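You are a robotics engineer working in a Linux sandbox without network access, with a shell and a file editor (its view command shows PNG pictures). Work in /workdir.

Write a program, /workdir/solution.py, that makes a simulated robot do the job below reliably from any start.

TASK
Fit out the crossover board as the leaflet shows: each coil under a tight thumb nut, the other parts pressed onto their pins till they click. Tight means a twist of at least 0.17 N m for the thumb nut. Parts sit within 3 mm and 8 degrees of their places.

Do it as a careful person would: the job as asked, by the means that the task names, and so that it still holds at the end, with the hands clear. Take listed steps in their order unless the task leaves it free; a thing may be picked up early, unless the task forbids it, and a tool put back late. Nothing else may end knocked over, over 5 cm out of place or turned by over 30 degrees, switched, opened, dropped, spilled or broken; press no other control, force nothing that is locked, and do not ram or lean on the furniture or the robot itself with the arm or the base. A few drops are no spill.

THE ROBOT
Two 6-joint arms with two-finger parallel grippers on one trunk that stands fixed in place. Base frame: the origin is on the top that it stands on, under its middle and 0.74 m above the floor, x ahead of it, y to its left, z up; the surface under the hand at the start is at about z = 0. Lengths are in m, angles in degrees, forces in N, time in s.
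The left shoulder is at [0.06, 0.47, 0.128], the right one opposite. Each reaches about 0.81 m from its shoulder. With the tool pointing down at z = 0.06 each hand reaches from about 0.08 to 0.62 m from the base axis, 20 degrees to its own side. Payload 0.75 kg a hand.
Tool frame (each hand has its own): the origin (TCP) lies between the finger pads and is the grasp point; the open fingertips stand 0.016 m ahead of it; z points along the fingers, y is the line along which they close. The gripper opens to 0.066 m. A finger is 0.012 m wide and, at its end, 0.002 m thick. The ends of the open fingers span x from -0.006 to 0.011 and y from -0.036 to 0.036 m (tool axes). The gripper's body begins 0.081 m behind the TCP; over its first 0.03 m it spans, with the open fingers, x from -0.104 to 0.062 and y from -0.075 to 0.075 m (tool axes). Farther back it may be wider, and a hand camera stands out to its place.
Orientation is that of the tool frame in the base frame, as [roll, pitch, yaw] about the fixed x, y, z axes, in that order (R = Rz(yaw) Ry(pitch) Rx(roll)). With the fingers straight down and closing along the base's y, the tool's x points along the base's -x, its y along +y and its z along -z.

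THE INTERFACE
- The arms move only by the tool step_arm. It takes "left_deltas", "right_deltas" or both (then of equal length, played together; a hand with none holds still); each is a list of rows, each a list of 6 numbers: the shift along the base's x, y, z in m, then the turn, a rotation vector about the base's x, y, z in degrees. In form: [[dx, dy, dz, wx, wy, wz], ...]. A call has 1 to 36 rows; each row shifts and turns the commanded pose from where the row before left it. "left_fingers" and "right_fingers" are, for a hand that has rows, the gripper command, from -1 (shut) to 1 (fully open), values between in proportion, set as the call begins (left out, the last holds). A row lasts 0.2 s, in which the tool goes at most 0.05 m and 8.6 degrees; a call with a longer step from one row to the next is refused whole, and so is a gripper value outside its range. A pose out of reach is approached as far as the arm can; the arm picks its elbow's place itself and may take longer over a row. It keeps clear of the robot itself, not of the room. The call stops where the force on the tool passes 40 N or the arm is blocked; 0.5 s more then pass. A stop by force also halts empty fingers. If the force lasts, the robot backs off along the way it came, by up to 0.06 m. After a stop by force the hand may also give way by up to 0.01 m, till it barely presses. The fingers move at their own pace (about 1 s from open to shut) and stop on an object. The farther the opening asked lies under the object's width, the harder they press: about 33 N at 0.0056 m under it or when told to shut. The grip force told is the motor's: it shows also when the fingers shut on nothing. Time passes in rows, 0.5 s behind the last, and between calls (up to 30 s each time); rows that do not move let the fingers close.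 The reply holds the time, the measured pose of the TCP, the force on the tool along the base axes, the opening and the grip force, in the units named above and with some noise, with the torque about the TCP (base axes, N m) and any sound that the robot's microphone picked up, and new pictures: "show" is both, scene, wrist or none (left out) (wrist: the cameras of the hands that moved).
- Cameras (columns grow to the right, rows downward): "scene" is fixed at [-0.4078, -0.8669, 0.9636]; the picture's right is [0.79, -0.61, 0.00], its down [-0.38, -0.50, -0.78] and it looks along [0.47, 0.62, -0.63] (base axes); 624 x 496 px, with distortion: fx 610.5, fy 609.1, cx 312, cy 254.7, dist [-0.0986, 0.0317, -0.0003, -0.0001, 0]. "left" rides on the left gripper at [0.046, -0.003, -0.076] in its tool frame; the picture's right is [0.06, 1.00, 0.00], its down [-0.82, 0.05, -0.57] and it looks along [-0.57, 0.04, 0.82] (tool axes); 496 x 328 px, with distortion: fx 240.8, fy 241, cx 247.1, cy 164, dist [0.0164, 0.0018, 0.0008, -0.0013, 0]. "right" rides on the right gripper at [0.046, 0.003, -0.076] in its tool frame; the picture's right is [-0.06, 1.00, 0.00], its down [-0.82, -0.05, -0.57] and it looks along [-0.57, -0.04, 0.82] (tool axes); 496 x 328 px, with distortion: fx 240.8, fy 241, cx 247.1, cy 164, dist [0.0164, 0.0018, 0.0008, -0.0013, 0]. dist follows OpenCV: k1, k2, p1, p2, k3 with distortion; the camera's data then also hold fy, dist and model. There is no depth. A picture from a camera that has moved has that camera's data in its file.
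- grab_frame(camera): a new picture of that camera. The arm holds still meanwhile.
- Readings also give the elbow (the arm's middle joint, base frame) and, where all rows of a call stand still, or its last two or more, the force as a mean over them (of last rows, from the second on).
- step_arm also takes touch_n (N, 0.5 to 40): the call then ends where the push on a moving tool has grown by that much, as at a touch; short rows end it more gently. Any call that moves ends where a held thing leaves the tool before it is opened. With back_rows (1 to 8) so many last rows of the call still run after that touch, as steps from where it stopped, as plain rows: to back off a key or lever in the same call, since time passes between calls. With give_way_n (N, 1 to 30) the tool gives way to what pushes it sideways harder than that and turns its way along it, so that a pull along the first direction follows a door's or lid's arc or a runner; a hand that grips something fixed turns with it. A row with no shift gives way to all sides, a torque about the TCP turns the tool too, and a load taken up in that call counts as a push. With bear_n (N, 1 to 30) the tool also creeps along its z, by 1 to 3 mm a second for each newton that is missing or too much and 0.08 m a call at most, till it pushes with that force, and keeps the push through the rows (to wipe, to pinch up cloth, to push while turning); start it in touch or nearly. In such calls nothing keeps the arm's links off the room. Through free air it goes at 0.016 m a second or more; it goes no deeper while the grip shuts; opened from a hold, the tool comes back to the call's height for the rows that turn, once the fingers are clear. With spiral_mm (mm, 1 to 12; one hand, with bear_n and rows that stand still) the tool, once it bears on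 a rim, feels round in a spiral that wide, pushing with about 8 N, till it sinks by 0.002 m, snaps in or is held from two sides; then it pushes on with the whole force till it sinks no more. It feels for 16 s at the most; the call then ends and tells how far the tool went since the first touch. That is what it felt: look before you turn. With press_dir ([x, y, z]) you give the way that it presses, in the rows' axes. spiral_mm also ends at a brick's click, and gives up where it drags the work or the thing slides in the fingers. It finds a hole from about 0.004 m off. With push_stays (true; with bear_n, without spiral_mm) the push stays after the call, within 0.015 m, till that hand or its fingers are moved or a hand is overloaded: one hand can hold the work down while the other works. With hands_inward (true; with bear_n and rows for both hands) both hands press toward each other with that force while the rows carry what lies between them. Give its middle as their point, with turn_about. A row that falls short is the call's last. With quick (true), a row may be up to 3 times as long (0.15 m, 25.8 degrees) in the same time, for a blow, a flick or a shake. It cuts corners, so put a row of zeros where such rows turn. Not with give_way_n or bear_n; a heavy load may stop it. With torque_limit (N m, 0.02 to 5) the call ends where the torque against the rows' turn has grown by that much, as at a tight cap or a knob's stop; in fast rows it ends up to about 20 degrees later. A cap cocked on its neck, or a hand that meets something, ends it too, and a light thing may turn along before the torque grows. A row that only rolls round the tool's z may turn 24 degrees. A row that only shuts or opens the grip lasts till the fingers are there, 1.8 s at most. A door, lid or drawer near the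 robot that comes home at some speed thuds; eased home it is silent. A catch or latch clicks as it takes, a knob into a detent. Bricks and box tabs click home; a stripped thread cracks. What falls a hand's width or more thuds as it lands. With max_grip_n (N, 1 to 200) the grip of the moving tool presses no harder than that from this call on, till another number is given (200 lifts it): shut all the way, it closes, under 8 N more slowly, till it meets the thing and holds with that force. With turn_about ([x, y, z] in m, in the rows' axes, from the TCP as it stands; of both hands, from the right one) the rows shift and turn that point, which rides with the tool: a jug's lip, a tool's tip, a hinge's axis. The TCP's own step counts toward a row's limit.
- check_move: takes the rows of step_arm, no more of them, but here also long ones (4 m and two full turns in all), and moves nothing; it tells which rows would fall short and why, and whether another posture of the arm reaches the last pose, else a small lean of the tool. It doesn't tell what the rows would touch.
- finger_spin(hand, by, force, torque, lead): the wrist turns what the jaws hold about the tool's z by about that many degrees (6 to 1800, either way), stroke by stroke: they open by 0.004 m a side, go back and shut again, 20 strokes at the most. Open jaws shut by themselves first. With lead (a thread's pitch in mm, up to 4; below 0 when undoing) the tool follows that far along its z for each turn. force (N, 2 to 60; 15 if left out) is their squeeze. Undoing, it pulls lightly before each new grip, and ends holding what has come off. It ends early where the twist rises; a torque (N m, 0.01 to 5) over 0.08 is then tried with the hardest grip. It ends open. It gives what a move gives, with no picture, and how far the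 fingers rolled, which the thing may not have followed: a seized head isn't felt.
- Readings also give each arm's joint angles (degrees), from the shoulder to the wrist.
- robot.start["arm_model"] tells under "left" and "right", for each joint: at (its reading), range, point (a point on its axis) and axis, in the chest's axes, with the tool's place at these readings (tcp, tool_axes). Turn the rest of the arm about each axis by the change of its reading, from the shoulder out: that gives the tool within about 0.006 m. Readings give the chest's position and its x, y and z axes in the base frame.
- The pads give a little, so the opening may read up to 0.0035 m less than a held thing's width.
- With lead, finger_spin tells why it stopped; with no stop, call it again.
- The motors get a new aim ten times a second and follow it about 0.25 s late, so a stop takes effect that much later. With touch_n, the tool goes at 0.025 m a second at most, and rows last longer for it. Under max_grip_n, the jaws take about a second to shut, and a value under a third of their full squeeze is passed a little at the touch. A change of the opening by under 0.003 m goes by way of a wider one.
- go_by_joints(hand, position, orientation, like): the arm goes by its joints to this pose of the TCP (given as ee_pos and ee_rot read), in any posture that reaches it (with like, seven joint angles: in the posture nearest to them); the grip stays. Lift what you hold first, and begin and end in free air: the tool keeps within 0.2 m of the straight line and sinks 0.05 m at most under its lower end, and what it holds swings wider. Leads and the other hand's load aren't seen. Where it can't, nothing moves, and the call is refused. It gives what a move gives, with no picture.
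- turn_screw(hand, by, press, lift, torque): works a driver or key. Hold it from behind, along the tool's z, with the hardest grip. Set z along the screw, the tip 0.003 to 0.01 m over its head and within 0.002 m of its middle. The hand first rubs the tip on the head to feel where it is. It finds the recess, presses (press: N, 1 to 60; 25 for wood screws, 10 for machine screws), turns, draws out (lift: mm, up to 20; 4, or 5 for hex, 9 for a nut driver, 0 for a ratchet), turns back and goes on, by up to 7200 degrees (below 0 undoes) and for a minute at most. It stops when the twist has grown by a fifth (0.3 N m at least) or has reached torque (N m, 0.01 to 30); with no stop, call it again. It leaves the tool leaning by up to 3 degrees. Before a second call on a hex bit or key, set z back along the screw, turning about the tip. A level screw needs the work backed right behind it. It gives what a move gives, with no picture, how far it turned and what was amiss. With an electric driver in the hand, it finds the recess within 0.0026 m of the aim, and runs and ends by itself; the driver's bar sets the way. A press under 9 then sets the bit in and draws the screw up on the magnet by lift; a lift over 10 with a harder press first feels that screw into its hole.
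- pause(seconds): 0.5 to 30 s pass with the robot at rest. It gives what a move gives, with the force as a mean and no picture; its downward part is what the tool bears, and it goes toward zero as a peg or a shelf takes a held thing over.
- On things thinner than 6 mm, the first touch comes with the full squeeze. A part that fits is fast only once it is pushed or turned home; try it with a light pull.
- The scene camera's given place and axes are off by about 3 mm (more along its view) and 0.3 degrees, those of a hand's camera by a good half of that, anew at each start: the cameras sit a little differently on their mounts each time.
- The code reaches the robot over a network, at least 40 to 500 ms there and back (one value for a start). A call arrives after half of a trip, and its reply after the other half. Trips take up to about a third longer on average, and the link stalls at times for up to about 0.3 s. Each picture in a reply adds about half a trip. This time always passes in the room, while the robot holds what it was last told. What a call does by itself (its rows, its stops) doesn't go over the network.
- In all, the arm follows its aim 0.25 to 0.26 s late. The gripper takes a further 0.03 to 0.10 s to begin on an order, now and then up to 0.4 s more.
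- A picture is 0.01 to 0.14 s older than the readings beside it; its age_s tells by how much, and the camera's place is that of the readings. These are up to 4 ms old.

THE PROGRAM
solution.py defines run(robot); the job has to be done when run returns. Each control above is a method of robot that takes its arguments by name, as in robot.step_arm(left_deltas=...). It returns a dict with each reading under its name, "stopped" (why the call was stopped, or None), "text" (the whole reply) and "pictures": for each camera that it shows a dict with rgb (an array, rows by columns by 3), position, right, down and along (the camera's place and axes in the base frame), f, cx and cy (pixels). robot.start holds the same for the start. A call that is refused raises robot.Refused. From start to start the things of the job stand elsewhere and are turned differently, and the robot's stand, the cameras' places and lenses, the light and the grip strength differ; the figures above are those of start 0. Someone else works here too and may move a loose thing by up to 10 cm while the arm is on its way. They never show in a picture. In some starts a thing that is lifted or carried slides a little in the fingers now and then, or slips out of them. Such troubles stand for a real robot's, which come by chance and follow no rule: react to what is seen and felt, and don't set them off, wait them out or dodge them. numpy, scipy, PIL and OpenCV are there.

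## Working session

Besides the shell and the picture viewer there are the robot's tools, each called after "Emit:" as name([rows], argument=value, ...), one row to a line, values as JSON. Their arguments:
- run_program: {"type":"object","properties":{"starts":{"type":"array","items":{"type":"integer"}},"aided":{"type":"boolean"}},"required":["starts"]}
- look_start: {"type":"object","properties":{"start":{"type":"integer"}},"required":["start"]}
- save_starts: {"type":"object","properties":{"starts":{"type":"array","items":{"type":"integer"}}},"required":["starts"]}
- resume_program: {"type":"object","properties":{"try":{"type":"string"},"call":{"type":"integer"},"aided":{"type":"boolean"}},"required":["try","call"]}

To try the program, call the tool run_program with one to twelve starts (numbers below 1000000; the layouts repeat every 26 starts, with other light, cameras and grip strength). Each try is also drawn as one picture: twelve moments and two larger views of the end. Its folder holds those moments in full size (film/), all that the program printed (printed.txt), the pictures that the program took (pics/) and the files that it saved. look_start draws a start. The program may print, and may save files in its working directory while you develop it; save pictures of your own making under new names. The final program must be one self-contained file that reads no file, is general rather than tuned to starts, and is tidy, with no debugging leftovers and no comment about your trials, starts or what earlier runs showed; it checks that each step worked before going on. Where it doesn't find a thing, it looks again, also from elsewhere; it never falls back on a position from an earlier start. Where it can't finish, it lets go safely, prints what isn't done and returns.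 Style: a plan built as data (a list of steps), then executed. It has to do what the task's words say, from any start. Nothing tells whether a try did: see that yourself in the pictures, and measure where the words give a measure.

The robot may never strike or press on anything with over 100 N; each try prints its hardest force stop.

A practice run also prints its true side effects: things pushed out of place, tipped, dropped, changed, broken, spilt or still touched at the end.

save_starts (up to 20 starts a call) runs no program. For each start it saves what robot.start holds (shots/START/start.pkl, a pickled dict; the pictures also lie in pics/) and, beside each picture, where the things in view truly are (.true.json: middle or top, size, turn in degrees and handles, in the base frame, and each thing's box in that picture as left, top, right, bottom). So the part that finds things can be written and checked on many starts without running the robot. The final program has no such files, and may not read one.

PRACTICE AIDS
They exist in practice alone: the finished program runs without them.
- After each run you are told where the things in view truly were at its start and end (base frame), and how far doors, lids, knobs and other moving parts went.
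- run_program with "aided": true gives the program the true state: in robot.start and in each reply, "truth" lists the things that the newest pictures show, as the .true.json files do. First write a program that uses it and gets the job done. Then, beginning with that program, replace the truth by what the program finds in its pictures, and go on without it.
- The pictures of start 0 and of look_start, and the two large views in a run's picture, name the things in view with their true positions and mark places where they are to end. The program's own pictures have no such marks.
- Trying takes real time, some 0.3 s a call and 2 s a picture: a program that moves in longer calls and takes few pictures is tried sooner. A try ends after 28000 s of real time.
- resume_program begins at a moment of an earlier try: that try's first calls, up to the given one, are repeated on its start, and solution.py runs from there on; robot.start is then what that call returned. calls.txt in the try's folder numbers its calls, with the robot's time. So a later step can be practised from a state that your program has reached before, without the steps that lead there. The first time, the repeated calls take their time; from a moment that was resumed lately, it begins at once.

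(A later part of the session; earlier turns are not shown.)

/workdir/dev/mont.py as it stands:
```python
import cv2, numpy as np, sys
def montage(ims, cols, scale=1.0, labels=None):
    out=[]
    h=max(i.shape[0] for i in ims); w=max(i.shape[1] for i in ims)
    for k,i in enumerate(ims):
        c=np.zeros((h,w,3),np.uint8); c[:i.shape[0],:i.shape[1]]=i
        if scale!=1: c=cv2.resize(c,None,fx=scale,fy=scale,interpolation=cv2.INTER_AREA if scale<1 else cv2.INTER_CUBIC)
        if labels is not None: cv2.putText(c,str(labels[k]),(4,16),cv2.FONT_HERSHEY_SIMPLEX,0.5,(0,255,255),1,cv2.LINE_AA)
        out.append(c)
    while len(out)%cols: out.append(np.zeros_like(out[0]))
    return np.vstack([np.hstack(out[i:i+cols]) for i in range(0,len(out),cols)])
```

Emit:
run_program(starts=[0,26])

```text
start 0: the program ran to its end; ended at 102 s after 42 calls; force stops 0; side effects: none; picture: runs/005_start0/film.png
truly, at the start (base frame, m): large coil middle [0.478, 0.372, 0.014], turned 171.0 degrees; small coil middle [0.273, 0.169, 0.008], turned 30.0 degrees; thumb nut middle [0.322, 0.127, 0.007], turned -179.0 degrees; thumb nut middle [0.329, 0.231, 0.007], turned 107.0 degrees; thumb nut middle [0.136, 0.042, 0.007], turned 28.0 degrees; blue capacitor middle [0.089, -0.007, 0.024], turned -176.0 degrees; black capacitor middle [0.232, -0.358, 0.018], turned -144.0 degrees; yellow capacitor middle [0.145, -0.325, 0.014], turned -70.0 degrees; red capacitor middle [0.465, -0.268, 0.012], turned -37.0 degrees; tweeter fuse middle [0.397, -0.231, 0.012], turned -123.0 degrees; cement resistor middle [0.445, -0.361, 0.017], turned 56.0 degrees; cement resistor middle [0.192, -0.251, 0.017], turned -136.0 degrees; terminal strip middle [0.103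, -0.072, 0.01], turned 128.0 degrees; terminal strip middle [0.303, -0.299, 0.01], turned -91.0 degrees; leaflet middle [0.542, -0.012, 0.133], turned -90.0 degrees
truly, at the end (base frame, m): large coil middle [0.478, 0.372, 0.014], turned 171.0 degrees; small coil middle [0.273, 0.169, 0.008], turned 30.0 degrees; thumb nut middle [0.322, 0.127, 0.007], turned -179.0 degrees; thumb nut middle [0.329, 0.231, 0.007], turned 107.0 degrees; thumb nut middle [0.136, 0.042, 0.007], turned 28.0 degrees; blue capacitor middle [0.089, -0.007, 0.024], turned -176.0 degrees; black capacitor middle [0.232, -0.358, 0.018], turned -144.0 degrees; yellow capacitor middle [0.145, -0.325, 0.014], turned -70.0 degrees; red capacitor middle [0.465, -0.268, 0.012], turned -37.0 degrees; tweeter fuse middle [0.397, -0.231, 0.012], turned -123.0 degrees; cement resistor middle [0.445, -0.361, 0.017], turned 56.0 degrees; cement resistor middle [0.192, -0.251, 0.017], turned -136.0 degrees; terminal strip middle [0.103, -0.072, 0.01], turned 128.0 degrees; terminal strip middle [0.303, -0.299, 0.01], turned -91.0 degrees; leaflet middle [0.542, -0.012, 0.133], turned -90.0 degrees
g [-2.2  4.5 -5. ] [ 1.1 -0.1 -0.3] F [1.66, -2.7, -1.75] w 0.0659  
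 46.2 left cmd [280.  80. 120.] lag [-2.7  5.8 -1.7] [ 1.8 -0.  -0.2] F [-3.71, 6.87, -3.37] w 0.0659  
 50.0 left cmd [280.  80. 120.] lag [-2.5  2.7 -4.1] [0.5 0.1 0.3] F [2.71, -4.92, -2.11] w 0.0659  
 52.9 left cmd [300. 350. 200.] lag [-0.4 -1.7  3.7] [-0.4 -0.2  0.1] F [7.53, -3.82, 2.25] w 0.0659  
 55.6 right cmd [300. -90. 200.] lag [-2.3 -2.7  0.8] [-0.1 -0.1  0.1] F [-5.47, -8.31, -3.59] w 0.0659  
 57.4 right cmd [330. -90. 160.] lag [-1.8 -0.7  3.3] [ 0.1 -0.2 -0.1] F [0.82, 0.94, 3.54] w 0.0659  
 59.1 right cmd [270. -90. 120.] lag [-2.5 -0.8 -6.5] [-1.1  0.4  0.1] F [5.81, 10.55, -0.33] w 0.0659  
 60.9 right cmd [270. -30. 120.] lag [-1.  -2.4  0.3] [-0.2 -0.2  0.1] F [-4.69, -9.29, -1.94] w 0.0659  
 62.6 right cmd [330. -30. 120.] lag [-0.8 -3.1 -0.9] [-0.2 -0.1 -0.2] F [-6.52, -11.49, -2.63] w 0.0659  
 64.6 right cmd [ 330. -130.  120.] lag [-2.  -2.3 -5.7] [-1.   0.5 -0.2] F [7.03, 8.97, -0.02] w 0.0659  
 66.5 right cmd [ 250. -130.  100.] lag [-1.   0.1  0.6] [ 0.1 -0.4 -0.4] F [3.57, 4.79, -0.01] w 0.0659  
 68.4 right cmd [250. -30. 100.] lag [-2.8 -3.6 -1.7] [ 0.1 -0.5 -0.2] F [-5.8, -9.28, -1.51] w 0.0659  
 71.2 right cmd [280. -50. 120.] lag [-1.3 -0.8 -8.8] [-1.   1.4 -0.1] F [6.96, 13.37, -0.05] w 0.0659  
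 73.7 right cmd [280. -50. 120.] lag [-2.2 -2.6 -8.4] [-1.1  1.6 -0. ] F [1.49, 3.29, -3.35] w 0.0659  
 75.4 right cmd [280.  10. 120.] lag [ 0.4 -3.   0.1] [-0.2  1.2  0.2] F [-5.53, -11.9, -2.21] w 0.0659  
 77.3 right cmd [280.  70. 140.] lag [ -1.6  -2.1 -16.3] [-1.7  1.8  0.3] F [7.8, 17.59, 0.83] w 0.0659  
 79.7 right cmd [ 280. -110.  120.] lag [-0.6 -0.7 -6.4] [-0.7  1.7 -0. ] F [5.53, 9.55, -1.3] w 0.0659  
 82.2 right cmd [ 280. -110.  120.] lag [-0.5 -3.8 -4.2] [-1.6  1.8 -0.5] F [2.54, 4.08, -1.54] w 0.0659  
 84.7 right cmd [240. -80. 120.] lag [-0.6 -5.2  1.9] [-1.5  1.  -0.4] F [-3.83, -8.82, -1.81] w 0.0659  
 88.5 right cmd [ 280. -110.  120.] lag [-2.8 -1.6 -4.6] [-1.1  1.7  0.4] F [6.39, 10.74, 0.01] w 0.0659  
 92.2 right cmd [ 280. -110.  120.] lag [-2.1 -2.3 -5.2] [-0.8  0.3  0. ] F [5.58, 8.51, 0.07] w 0.0659  
 94.8 right cmd [ 280. -110.  120.] lag [-2.  -3.6 -5.2] [-1.2  0.1  0.3] F [2.55, 3.77, -1.96] w 0.0659  
 97.5 right cmd [ 280. -110.  120.] lag [-2.3 -3.5 -2.4] [-1.7 -0.2 -0.1] F [-1.23, -2.68, -2.75] w 0.0659  
 101.3 right cmd [ 280. -110.  120.] lag [-2.4 -2.  -3.7] [-0.8  0.2  0.1] F [2.59, 4.86, -2.62] w 0.0659

start 26: the program ran to its end; ended at 87 s after 42 calls; force stops 0; side effects: none; picture: runs/005_start26/film.png
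truly, at the start (base frame, m): large coil middle [0.478, 0.372, 0.014], turned 171.0 degrees; medium coil middle [0.063, 0.268, 0.011], turned -10.0 degrees; thumb nut middle [0.322, 0.127, 0.007], turned -179.0 degrees; thumb nut middle [0.329, 0.231, 0.007], turned 107.0 degrees; thumb nut middle [0.136, 0.042, 0.007], turned 28.0 degrees; blue capacitor middle [0.089, -0.007, 0.024], turned -176.0 degrees; black capacitor middle [0.232, -0.358, 0.018], turned -144.0 degrees; yellow capacitor middle [0.145, -0.325, 0.014], turned -70.0 degrees; red capacitor middle [0.465, -0.268, 0.012], turned -37.0 degrees; tweeter fuse middle [0.397, -0.231, 0.012], turned -123.0 degrees; cement resistor middle [0.445, -0.361, 0.017], turned 56.0 degrees; cement resistor middle [0.192, -0.251, 0.017], turned -136.0 degrees; terminal strip middle [0.103, -0.072, 0.01], turned 128.0 degrees; terminal strip middle [0.303, -0.299, 0.01], turned -91.0 degrees; leaflet middle [0.542, -0.012, 0.133], turned -90.0 degrees
truly, at the end (base frame, m): large coil middle [0.478, 0.372, 0.014], turned 171.0 degrees; medium coil middle [0.063, 0.268, 0.011], turned -10.0 degrees; small coil middle [0.273, 0.169, 0.008], turned 30.0 degrees; thumb nut middle [0.322, 0.127, 0.007], turned -179.0 degrees; thumb nut middle [0.329, 0.231, 0.007], turned 107.0 degrees; thumb nut middle [0.136, 0.042, 0.007], turned 28.0 degrees; blue capacitor middle [0.089, -0.007, 0.024], turned -176.0 degrees; black capacitor middle [0.232, -0.358, 0.018], turned -144.0 degrees; yellow capacitor middle [0.145, -0.325, 0.014], turned -70.0 degrees; red capacitor middle [0.465, -0.268, 0.012], turned -37.0 degrees; tweeter fuse middle [0.397, -0.231, 0.012], turned -123.0 degrees; cement resistor middle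 [0.445, -0.361, 0.017], turned 56.0 degrees; cement resistor middle [0.192, -0.251, 0.017], turned -136.0 degrees; terminal strip middle [0.103, -0.072, 0.01], turned 128.0 degrees; terminal strip middle [0.303, -0.299, 0.01], turned -91.0 degrees; leaflet middle [0.542, -0.012, 0.133], turned -90.0 degrees
80.  80. 120.] lag [-1.1  3.9 -4.2] [ 1.3 -0.5 -0.1] F [1.94, -2.92, -1.78] w 0.0659  
 39.2 left cmd [280.  80. 120.] lag [-2.1  4.6  0.3] [ 1.9 -0.4 -0.3] F [-3.73, 7.62, -3.34] w 0.0659  
 42.6 left cmd [280.  80. 120.] lag [-1.8  1.2 -2.5] [ 0.4 -0.  -0.1] F [4.74, -8.86, 0.11] w 0.0659  
 45.2 left cmd [300. 350. 200.] lag [-0.6 -0.6  5.3] [-0.5  0.1  0. ] F [6.81, -3.11, 2.5] w 0.0659  
 47.6 right cmd [300. -90. 200.] lag [-0.8 -1.7  0.3] [-0.  -0.   0.3] F [-4.99, -8.22, -3.85] w 0.066  
 49.0 right cmd [330. -90. 160.] lag [-0.8 -0.8  4.8] [ 0.3 -0.2  0. ] F [0.51, 0.39, 3.39] w 0.066  
 50.4 right cmd [270. -90. 120.] lag [-1.5 -2.2 -7.4] [-0.8  0.4  0.1] F [5.85, 10.55, -0.86] w 0.066  
 51.8 right cmd [270. -30. 120.] lag [-2.9 -3.1 -0.5] [ 0.1 -0.2  0.2] F [-4.48, -9.38, -1.7] w 0.066  
 53.2 right cmd [330. -30. 120.] lag [-0.8 -2.3 -0.9] [-0.  -0.2 -0.1] F [-6.48, -11.16, -2.34] w 0.066  
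 54.8 right cmd [ 330. -130.  120.] lag [-0.6 -0.7 -6.5] [-0.8  0.5  0. ] F [7.31, 9.26, -0.09] w 0.066  
 56.4 right cmd [ 250. -130.  100.] lag [ 1.4 -2.  -3.7] [-0.3 -0.5 -0.6] F [5.46, 6.93, -1.38] w 0.066  
 58.0 right cmd [250. -30. 100.] lag [-1.4 -3.9 -0.6] [-0.  -0.8 -0.3] F [-5.95, -9.19, -1.13] w 0.066  
 60.5 right cmd [280. -50. 120.] lag [-0.2 -2.2 -9.3] [-0.8  1.1 -0.3] F [7.15, 12.75, 0.47] w 0.066  
 62.7 right cmd [280. -50. 120.] lag [-2.3 -2.4 -7. ] [-1.1  1.7 -0.3] F [-2.03, -3.3, -4.24] w 0.066  
 64.1 right cmd [280.  10. 120.] lag [-1.3 -2.8 -0.9] [-0.5  1.3  0.1] F [-5.76, -11.92, -2.38] w 0.066  
 65.7 right cmd [280.  70. 140.] lag [ -0.7  -1.6 -16.9] [-1.8  1.5 -0.1] F [8.3, 18.02, 1.13] w 0.066  
 67.8 right cmd [ 280. -110.  120.] lag [-0.9 -0.6 -5.2] [-0.7  1.6 -0.2] F [6.1, 9.77, -1.53] w 0.066  
 70.0 right cmd [ 280. -110.  120.] lag [-1.  -2.9 -4.7] [-1.4  1.7 -0.6] F [1.07, 1.87, -2.97] w 0.066  
 72.2 right cmd [240. -80. 120.] lag [-0.8 -3.4  1.5] [-1.6  1.1 -0.4] F [-4.25, -9.16, -2.1] w 0.066  
 75.6 right cmd [ 280. -110.  120.] lag [-1.8 -0.4 -5.6] [-0.9  1.8  0.2] F [3.55, 6.32, -2.55] w 0.066  
 79.0 right cmd [ 280. -110.  120.] lag [-1.  -3.  -5.7] [-0.9  0.3  0.3] F [2.06, 3.27, -3.57] w 0.066  
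 81.2 right cmd [ 280. -110.  120.] lag [-1.7 -3.8 -4.3] [-1.5 -0.1 -0. ] F [-0.7, -2.37, -3.74] w 0.066  
 83.4 right cmd [ 280. -110.  120.] lag [-1.7 -3.4 -0.9] [-1.7 -0.   0.3] F [-2.85, -4.97, -3.28] w 0.066  
 86.8 right cmd [ 280. -110.  120.] lag [-2.  -1.5 -5.1] [-0.8 -0.1 -0. ] F [5.37, 10.03, 0.19] w 0.066
```

```bash
cd /workdir; cat > dev/geo.py <<'E'
import numpy as np, cv2, pickle
from scipy.spatial.transform import Rotation as Rot
def T_of(R,p):
    T=np.eye(4); T[:3,:3]=R; T[:3,3]=p; return T
def cam_T(p):
    R=np.array([p['right'],p['down'],p['along']]).T
    U,_,V=np.linalg.svd(R)
    return T_of(U@V,p['position'])
def KD(p): return np.array([[p['f'],0,p['cx']],[0,p['fy'],p['cy']],[0,0,1.]]),np.array(p['dist'],float)
def proj(p,T,X):
    Xc=(X-T[:3,3])@T[:3,:3]
    x=Xc[...,0]/Xc[...,2]; y=Xc[...,1]/Xc[...,2]; k1,k2,p1,p2,k3=p['dist']; r=x*x+y*y
    g=1+r*(k1+r*(k2+r*k3))
    return np.stack([p['f']*(x*g+2*p1*x*y+p2*(r+2*x*x))+p['cx'],p['fy']*(y*g+p1*(r+2*y*y)+2*p2*x*y)+p['cy']],-1)
def rect(p,T,x0,x1,y0,y1,z,res):
    xs=np.arange(x0,x1,res); ys=np.arange(y1,y0,-res)
    X=np.stack([*np.meshgrid(xs,ys),np.full((len(ys),len(xs)),z)],-1)
    uv=proj(p,T,X).astype(np.float32)
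    return cv2.remap(p['rgb'],uv[...,0],uv[...,1],cv2.INTER_CUBIC)
def ee_T(r,h): return T_of(Rot.from_euler('xyz',r[h+'_ee_rot'],degrees=True).as_matrix(),r[h+'_ee_pos'])
E
python3 - <<'E'
import sys; sys.path.insert(0,'dev')
from mont import *; from geo import *
L=pickle.load(open('runs/005_start0/log.pkl','rb'))
ims=[];lab=[]
for i,e in enumerate(L):
    if e['r']['pictures']:
        ims.append(e['r']['pictures'][e['h']]['rgb'][:,:,::-1].copy()); lab.append(i)
cv2.imwrite('v/a.png',montage(ims[20:],4,1,lab[20:]))
E
```

```text
(no output)
```

View /workdir/v/a.png

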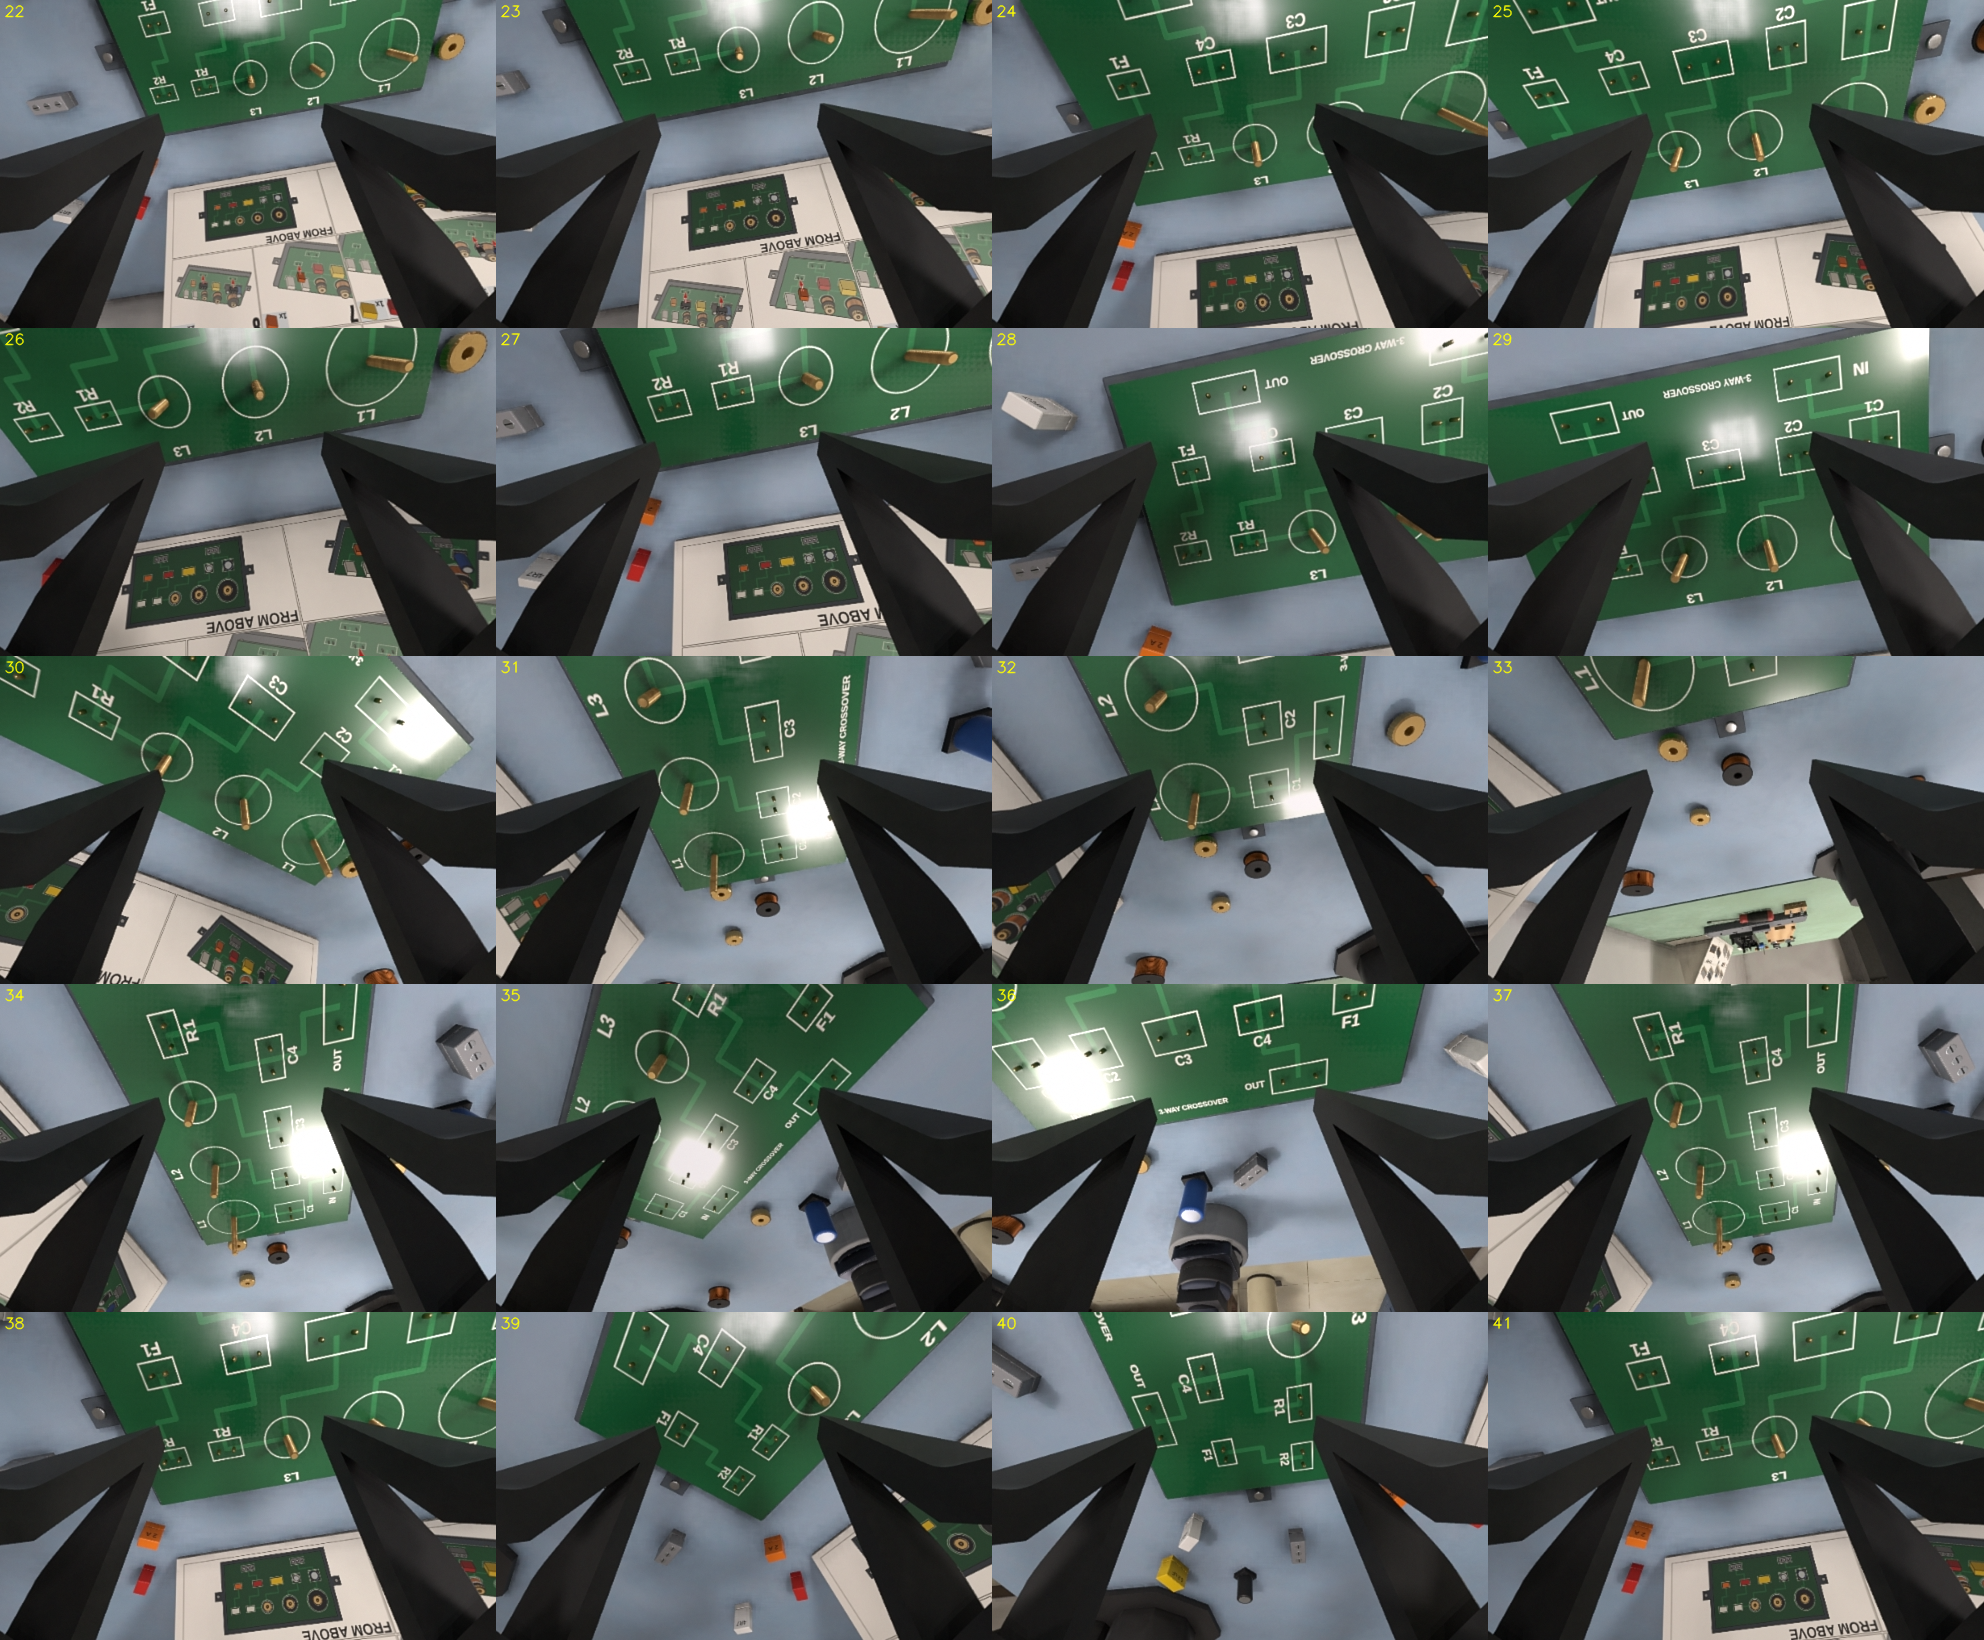

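```bash
cd /workdir; python3 - <<'E'
import sys; sys.path.insert(0,'dev')
from mont import *; from geo import *
L=pickle.load(open('runs/005_start0/log.pkl','rb'))
ims=[]
for i in (7,8,28,29):
    e=L[i]; p=e['r']['pictures'][e['h']]
    im=rect(p,cam_T(p),0.15,0.40,-0.22,0.16,0.012,0.0004)[:,:,::-1]
    im=np.ascontiguousarray(np.rot90(im))
    # right = -y, up = +x
    for y in np.arange(-0.2,0.16,0.05): 
        c=int((0.16-y)/0.0004); cv2.line(im,(c,0),(c,12),(0,255,255)); cv2.putText(im,f'{y:.2f}',(c,24),0,0.4,(0,255,255))
    for x in np.arange(0.15,0.4,0.05):
        c=int((0.40-x)/0.0004); cv2.line(im,(0,c),(12,c),(0,255,255)); cv2.putText(im,f'{x:.2f}',(14,c),0,0.4,(0,255,255))
    ims.append(im)
cv2.imwrite('v/a.png',montage(ims,2,1))
E
```

```text
(no output)
```

View /workdir/v/a.png

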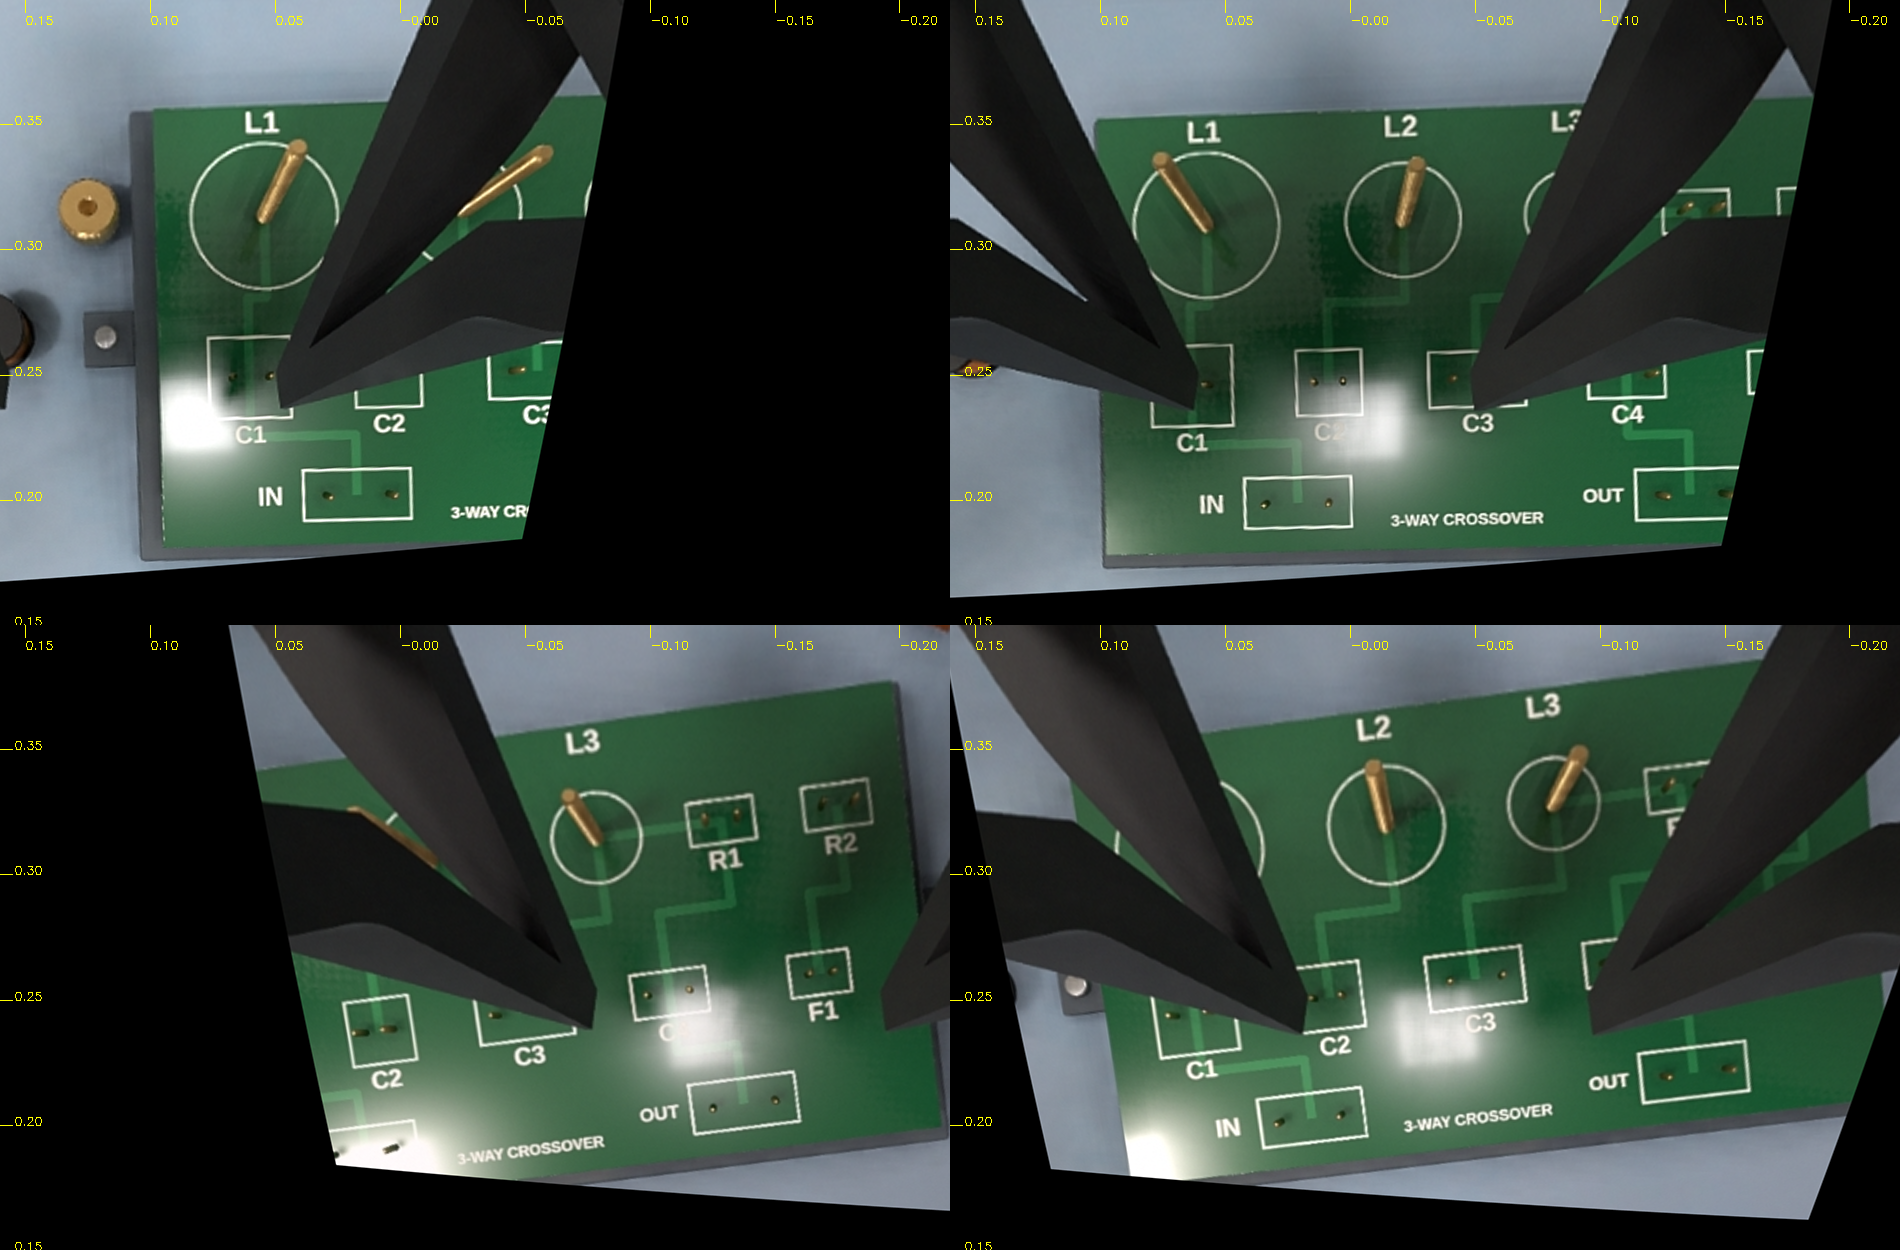

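```bash
cd /workdir; cat > dev/board0.py <<'E'
import numpy as np, cv2, pickle
from geo import *
from scipy.ndimage import map_coordinates
M={'L1':(-108,43,28.5),'L2':(-31,43,22.5),'L3':(34,43,17.5),'R1':(82,43,27,18),'R2':(128,43,27,18),'C1':(-114,-19,33,33),'C2':(-60,-19,27,27),'C3':(-3,-19,39,23),'C4':(56,-19,31,19),'F1':(115,-19,25,18),'IN':(-73,-66,43,21),'OUT':(78,-66,43,21)}
def samples(M,step=2.0):
    P=[];N=[];I=[]
    for k,(name,m) in enumerate(M.items()):
        if len(m)==3:
            a=np.linspace(0,2*np.pi,int(2*np.pi*m[2]/step),endpoint=False); n=np.c_[np.cos(a),np.sin(a)]
            P.append(m[:2]+n*m[2]); N.append(n); I+= [k]*len(a)
        else:
            for n in np.array([(1,0),(-1,0),(0,1),(0,-1)],float):
                t=np.array([-n[1],n[0]]); h=np.array(m[2:])/2; l=abs(t@h)-2
                s=np.linspace(-l,l,int(2*l/step)+1)
                P.append(m[:2]+n*h+s[:,None]*t); N.append(np.tile(n,(len(s),1))); I+=[k]*len(s)
    P=np.vstack(P)/1000; N=np.vstack(N)
    return np.c_[P,np.zeros(len(P))],np.c_[N,np.zeros(len(P))],np.array(I)
def ridge_img(p):
    g=p['rgb'].min(2).astype(np.float32)
    g=cv2.GaussianBlur(g,(0,0),0.6)
    return cv2.morphologyEx(g,cv2.MORPH_TOPHAT,np.ones((7,7),np.uint8))
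def coarse(p,T,P,yaws=np.arange(-9,9.1,1.5),rng=0.03):
    R=np.minimum(ridge_img(p),50); R-=cv2.GaussianBlur(R,(0,0),5)
    best=None; res=0.001
    tm=np.zeros((170,300),np.float32)
    for x in P: tm[int(round(85-x[1]/res)),int(round(150+x[0]/res))]=1
    tm=cv2.GaussianBlur(tm,(0,0),1.3)
    for a in yaws:
        D=T_of(Rot.from_euler('z',a,degrees=True).as_matrix(),[0,0,0])
        im=rect(dict(p,rgb=R),D@T,-0.15-rng,0.15+rng,-0.085-rng,0.085+rng,0,res)
        c=cv2.matchTemplate(im,tm,cv2.TM_CCORR); _,mx,_,loc=cv2.minMaxLoc(c)
        if best is None or mx>best[0]:
            best=(mx,T_of(np.eye(3),[rng-loc[0]*res,loc[1]*res-rng,0])@D@T)
    return best[1]
def measure(p,T,P,N,G,rng):
    uv=proj(p,T,P); tt=proj(p,T,P+0.001*np.c_[-N[:,1],N[:,0],N[:,2]])-uv
    n=np.c_[tt[:,1],-tt[:,0]]; n/=np.linalg.norm(n,axis=1)[:,None]
    s=np.arange(-rng-3,rng+3.01,0.5)
    q=uv[:,None]+s[None,:,None]*n[:,None]
    v=map_coordinates(G,[q[...,1],q[...,0]],order=1,cval=np.nan)
    c=v[:,6:-6]; r=c-0.5*(v[:,:-12]+v[:,12:]); lo=c-np.maximum(v[:,:-12],v[:,12:])
    r=np.nan_to_num(r,nan=-99); j=np.clip(r.argmax(1),1,r.shape[1]-2); i=np.arange(len(P))
    a,b,c2=r[i,j-1],r[i,j],r[i,j+1]
    off=s[6:-6][j]+0.25*(a-c2)/np.minimum(a-2*b+c2,-1e-6)
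    ok=(np.nan_to_num(lo[i,j])>20)&(b>=a)&(b>=c2)&(a>-90)&(c2>-90)
    return uv+off[:,None]*n,n,ok
def upd(T,d): return T_of(Rot.from_rotvec(d[3:]).as_matrix()@T[:3,:3],T[:3,3]+d[:3])
def fine(p,T,P,N):
    G=cv2.GaussianBlur(p['rgb'].min(2).astype(np.float32),(0,0),0.7)
    for rng in (6,5,4,3,2,2,1.5):
        q,n,ok=measure(p,T,P,N,G,rng)
        if ok.sum()<30: return T,None
        f=lambda T:((proj(p,T,P[ok])-q[ok])*n[ok]).sum(1)
        for it in range(3):
            r=f(T); J=np.stack([(f(upd(T,np.eye(6)[k]*1e-5))-r)/1e-5 for k in range(6)],1)
            w=1/(1+(r/(rng/4))**2)
            T=upd(T,-np.linalg.solve(J.T@(J*w[:,None])+np.eye(6)*100,J.T@(w*r)))
    return T,(q,n,ok,f(T))
E
python3 - <<'E'
import sys; sys.path.insert(0,'dev')
from board0 import *
from scipy.optimize import least_squares
B=T_of(Rot.from_euler('z',-90+3,degrees=True).as_matrix(),[0.272,-0.05,0.016])
views=[]
for run in ('005_start0','005_start26'):
    for i,e in enumerate(pickle.load(open(f'runs/{run}/log.pkl','rb'))):
        if e['r']['pictures']:
            p=e['r']['pictures'][e['h']]; views.append(dict(run=run,i=i,h=e['h'],p=p,r=e['r']))
P,N,I=samples(M)
for v in views: v['T']=coarse(v['p'],np.linalg.inv(B)@cam_T(v['p']),P)
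names=list(M)
for outer in range(5):
    P,N,I=samples(M)
    good=[]
    for v in views:
        v['T'],m=fine(v['p'],v['T'],P,N); v['m']=m
        if m is not None and m[2].sum()>150 and np.median(abs(m[3]))<(0.8 if outer<2 else 0.3): good.append(v)
    # GN over the model + poses
    nM=4*len(M); H=np.zeros((nM,nM)); g=np.zeros(nM)
    for v in good:
        q,n,ok,r=v['m']; p=v['p']; T=v['T']
        f=lambda T,P:((proj(p,T,P[ok])-q[ok])*n[ok]).sum(1)
        Jp=np.stack([(f(upd(T,np.eye(6)[k]*1e-5),P)-r)/1e-5 for k in range(6)],1)
        jx=(f(T,P+[1e-5,0,0])-r)/1e-2; jy=(f(T,P+[0,1e-5,0])-r)/1e-2
        Jm=np.zeros((len(r),nM)); ii=np.arange(len(r)); k=I[ok]; nn=N[ok]
        Jm[ii,4*k]=jx; Jm[ii,4*k+1]=jy
        circ=k<3
        Jm[ii,4*k+2]=np.where(circ,jx*nn[:,0]+jy*nn[:,1],0.5*jx*nn[:,0]); Jm[ii,4*k+3]=np.where(circ,0,0.5*jy*nn[:,1])
        w=np.sqrt(1/(1+(r/0.4)**2)); Jp*=w[:,None]; Jm*=w[:,None]; r=r*w
        Jm-=Jp@np.linalg.lstsq(Jp,Jm,rcond=None)[0]
        H+=Jm.T@Jm; g+=Jm.T@r
    d=-np.linalg.solve(H+np.eye(nM)*3,g).reshape(-1,4)
    for k,nm in enumerate(names): M[nm]=tuple(np.array(M[nm])+d[k,:len(M[nm])])
    print(outer,len(good),np.median([np.median(abs(v['m'][3])) for v in good]))
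for nm in names: print(nm,np.round(M[nm],2))
pickle.dump((M,good),open('dev/ba.pkl','wb'))
E
```

```text
0 70 0.20020809488559965
1 72 0.1448513666268248
2 72 0.0564081227686543
3 72 0.05264776582860409
4 72 0.05267534483177244
L1 [-107.86   43.77   28.64]
L2 [-30.36  43.69  22.45]
L3 [34.84 43.69 17.35]
R1 [83.73 43.63 25.66 16.43]
R2 [128.59  43.63  25.67  16.42]
C1 [-115.01  -19.56   31.9    31.74]
C2 [-60.93 -19.55  25.63  25.62]
C3 [ -2.95 -19.55  37.71  21.56]
C4 [ 55.19 -19.55  29.71  17.47]
F1 [114.32 -19.56  23.65  16.42]
IN [-74.17 -66.33  41.91  19.7 ]
OUT [ 78.62 -66.32  41.91  19.69]
```

```bash
cd /workdir; cat > dev/kin.py <<'E'
import numpy as np
from scipy.spatial.transform import Rotation as Rot
from geo import *
def fk(am,q,chest=np.array([0,0,0.1282]),frames=False):
    T=np.eye(4); F=[]
    for at,pt,ax,qq in zip(am['at'],am['point'],am['axis'],q):
        ax=np.array(ax); pt=np.array(pt)+chest
        F.append((T[:3,:3]@pt+T[:3,3],T[:3,:3]@ax))
        R=Rot.from_rotvec(ax*np.radians(qq-at)).as_matrix(); T=T@T_of(R,pt-R@pt)
    U,_,V=np.linalg.svd(np.array(am['tool_axes']).T)
    T=T@T_of(U@V,np.array(am['tcp'])+chest)
    return (T,F) if frames else T
E
python3 - <<'E'
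import sys; sys.path.insert(0,'dev')
from board0 import *; from kin import *
from scipy.optimize import least_squares
np.set_printoptions(suppress=True,linewidth=170,precision=2)
M,good=pickle.load(open('dev/ba.pkl','rb'))
s=1.0187
M={k:tuple(np.array(v)/s-np.array([0.17,-0.1,0,0])[:len(v)]) for k,v in M.items()}
for k in M: print(k,np.round(M[k],2))
P,N,I=samples(M)
for v in good:
    v['T'][:3,3]/=s
    v['T'],v['m']=fine(v['p'],v['T'],P,N)
pickle.dump((M,good),open('dev/ba2.pkl','wb'))
# mosaic
S=[]
for v in good:
    p=v['p']; rgb=p['rgb'].astype(np.float32); dark=cv2.dilate((cv2.blur(p['rgb'],(5,5)).max(2)<62).astype(np.uint8)&(cv2.blur(rgb[...,1]-rgb[...,0],(5,5))<10),np.ones((7,7)))
    im=rect(dict(p,rgb=np.dstack([rgb,1.0-dark]).astype(np.float32)),v['T'],-0.16,0.16,-0.1,0.1,0,0.0002)
    o=im[...,:3].clip(1,255).astype(np.uint8); o[im[...,3]<0.98]=0
    if v['T'][2,3]<0.23 and v['run']=='005_start0': S.append(o)
S=np.array(S); n=(S[...,0]>0).sum(0); S.sort(0)
idx=(len(S)-1-n//2).clip(0,len(S)-1)
mo=np.take_along_axis(S,idx[None,...,None].repeat(3,-1),0)[0]
cv2.imwrite('v/a.png',mo[:,:,::-1]); cv2.imwrite('dev/mosaic.png',mo[:,:,::-1])
for run in ('005_start0','005_start26'):
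  for h in ('left','right'):
    print(run,h)
    for v in good:
        if v['run']==run and v['h']==h:
            E=ee_T(v['r'],h); C=cam_T(v['p']); B=C@np.linalg.inv(v['T'])
            if run=='005_start0': print(v['i'],np.array(v['r'][h+'_joint angles']),'B',B[:3,3]*1000,Rot.from_matrix(B[:3,:3]).as_euler('zyx',degrees=True))
E
```

```text
L1 [-106.05   43.06   28.12]
L2 [-29.98  42.99  22.04]
L3 [34.03 42.99 17.03]
R1 [82.03 42.93 25.19 16.13]
R2 [126.06  42.93  25.2   16.12]
C1 [-113.06  -19.1    31.32   31.16]
C2 [-59.98 -19.09  25.16  25.15]
C3 [ -3.07 -19.09  37.02  21.16]
C4 [ 54.01 -19.09  29.17  17.15]
F1 [112.05 -19.1   23.21  16.12]
IN [-72.98 -65.02  41.14  19.34]
OUT [ 77.   -65.    41.14  19.33]
005_start0 left
1 [59.6 23.5  0.  62.3  0.1 93.9 59.7] B [269.13 -54.4   20.54] [-88.85   0.63  -1.08]
2 [56.7 26.8  0.  64.   0.1 88.7 56.9] B [269.41 -54.59  20.23] [-88.82   0.13  -1.03]
3 [62.9 22.3  0.  81.4  0.2 77.3 62.6] B [269.43 -52.71  20.24] [-88.74   0.26  -1.08]
4 [66.  32.4  0.  63.6  0.2 84.1 65.9] B [267.65 -52.51  19.52] [-88.77   0.44  -1.09]
5 [60.1 39.8  0.  50.5  0.2 89.8 60.4] B [268.21 -53.59  19.65] [-88.82   0.45  -1.01]
7 [55.2 21.8  0.  87.5 16.4 82.9 52. ] B [269.89 -50.92  19.43] [-88.62   0.05  -0.59]
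8 [61.3 38.   0.  59.3 17.2 92.2 60.8] B [266.57 -51.16  18.85] [-88.66   0.18  -0.59]
9 [63.7 31.2  0.  66.9  0.9 83.3 19. ] B [267.8  -52.4   19.55] [-88.78   0.21  -0.85]
10 [ 63.7  31.2   0.   66.7   1.   84.2 -26.3] B [267.86 -51.93  19.3 ] [-88.8   -0.04  -0.82]
11 [ 66.3  46.1   0.   39.2   1.1  96.  -23.7] B [266.11 -52.31  18.54] [-88.86   0.09  -0.86]
12 [ 66.2  44.5   0.   42.9   9.   76.8 -24.7] B [264.48 -53.61  19.81] [-88.79   0.47  -0.63]
13 [ 60.4  20.5   0.   83.8   1.4  77.4 -29.9] B [269.23 -52.03  19.84] [-88.79  -0.11  -0.79]
14 [ 60.2  20.4   0.   83.8   0.7  78.4 -74.4] B [269.8  -51.69  20.05] [-88.78  -0.32  -0.92]
15 [  66.9   21.7    0.    80.4    0.3   79.8 -112.6] B [268.8  -50.84  20.58] [-88.74  -0.37  -1.19]
16 [ 60.3  20.6   0.   83.8   1.   77.5 -30.5] B [269.39 -52.01  19.87] [-88.78  -0.06  -0.82]
17 [60.5 19.5  0.  85.3  0.3 76.  60.4] B [270.07 -52.67  20.72] [-88.75   0.27  -1.11]
20 [60.7 19.4  0.  85.3 -0.1 75.9 61. ] B [270.05 -52.6   20.74] [-88.74   0.25  -1.11]
005_start0 right
22 [57.8 17.3  0.  72.  -0.1 90.8 57.7] B [275.97 -62.64  17.37] [-83.7   -2.37  -2.49]
23 [54.8 21.3  0.  73.  -0.1 85.4 54.9] B [273.53 -65.08  16.32] [-83.43  -2.02  -2.63]
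24 [61.4 17.7  0.  88.3 -0.1 75.2 61.2] B [271.29 -54.92  18.47] [-82.81  -2.44  -2.23]
25 [64.5 26.9  0.  72.3 -0.2 80.8 64.4] B [279.04 -54.61  20.69] [-83.17  -2.73  -2.18]
26 [58.4 33.4  0.  61.7 -0.2 85.  58.6] B [277.84 -61.78  18.56] [-83.38  -2.35  -2.48]
27 [51.7 17.5  0.  88.5 -0.2 75.2 51.9] B [265.09 -64.03  14.85] [-82.8   -1.8   -2.61]
28 [53.  17.2  0.  94.  15.9 81.1 49.2] B [263.72 -52.4   18.01] [-82.64  -2.06  -0.64]
29 [59.8 32.4  0.  69.8 16.9 87.9 57.8] B [276.35 -50.06  18.67] [-83.1   -2.5   -0.45]
30 [62.1 25.8  0.  75.9  0.8 79.8 17.1] B [278.04 -55.9   19.36] [-83.02  -2.56  -2.18]
31 [ 62.1  25.6   0.   76.2   0.9  79.9 -28.2] B [279.34 -54.41  19.44] [-83.07  -2.72  -2.11]
32 [ 64.8  37.    0.   55.2   0.9  88.5 -25.4] B [286.9  -53.93  21.35] [-83.53  -2.87  -2.1 ]
34 [ 58.1  15.8   0.   91.    1.1  74.6 -32.3] B [272.28 -55.79  16.81] [-82.8   -2.53  -2.26]
35 [ 58.1  15.8   0.   90.7   0.6  75.9 -76.7] B [271.99 -53.69  17.06] [-82.82  -2.46  -2.19]
36 [  64.9   16.2    0.    88.8    0.3   76.7 -114.7] B [275.2  -46.08  19.88] [-82.87  -2.72  -1.89]
37 [ 58.4  15.6   0.   91.    0.9  75.2 -32.3] B [272.25 -55.59  17.27] [-82.83  -2.51  -2.29]
38 [58.7 15.   0.  92.1 -0.1 73.8 58.7] B [268.3  -56.92  17.21] [-82.73  -2.35  -2.36]
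39 [ 58.8  14.9   0.   92.1  -0.5  74.  103.6] B [266.71 -55.41  17.18] [-82.75  -2.3   -2.31]
40 [ 59.   14.9   0.   91.6  -1.   74.8 149.3] B [267.21 -53.52  17.48] [-82.84  -2.22  -2.21]
41 [58.8 14.8  0.  92.  -0.2 74.  58.7] B [268.4  -57.11  17.38] [-82.77  -2.36  -2.4 ]
005_start26 left
005_start26 right
```

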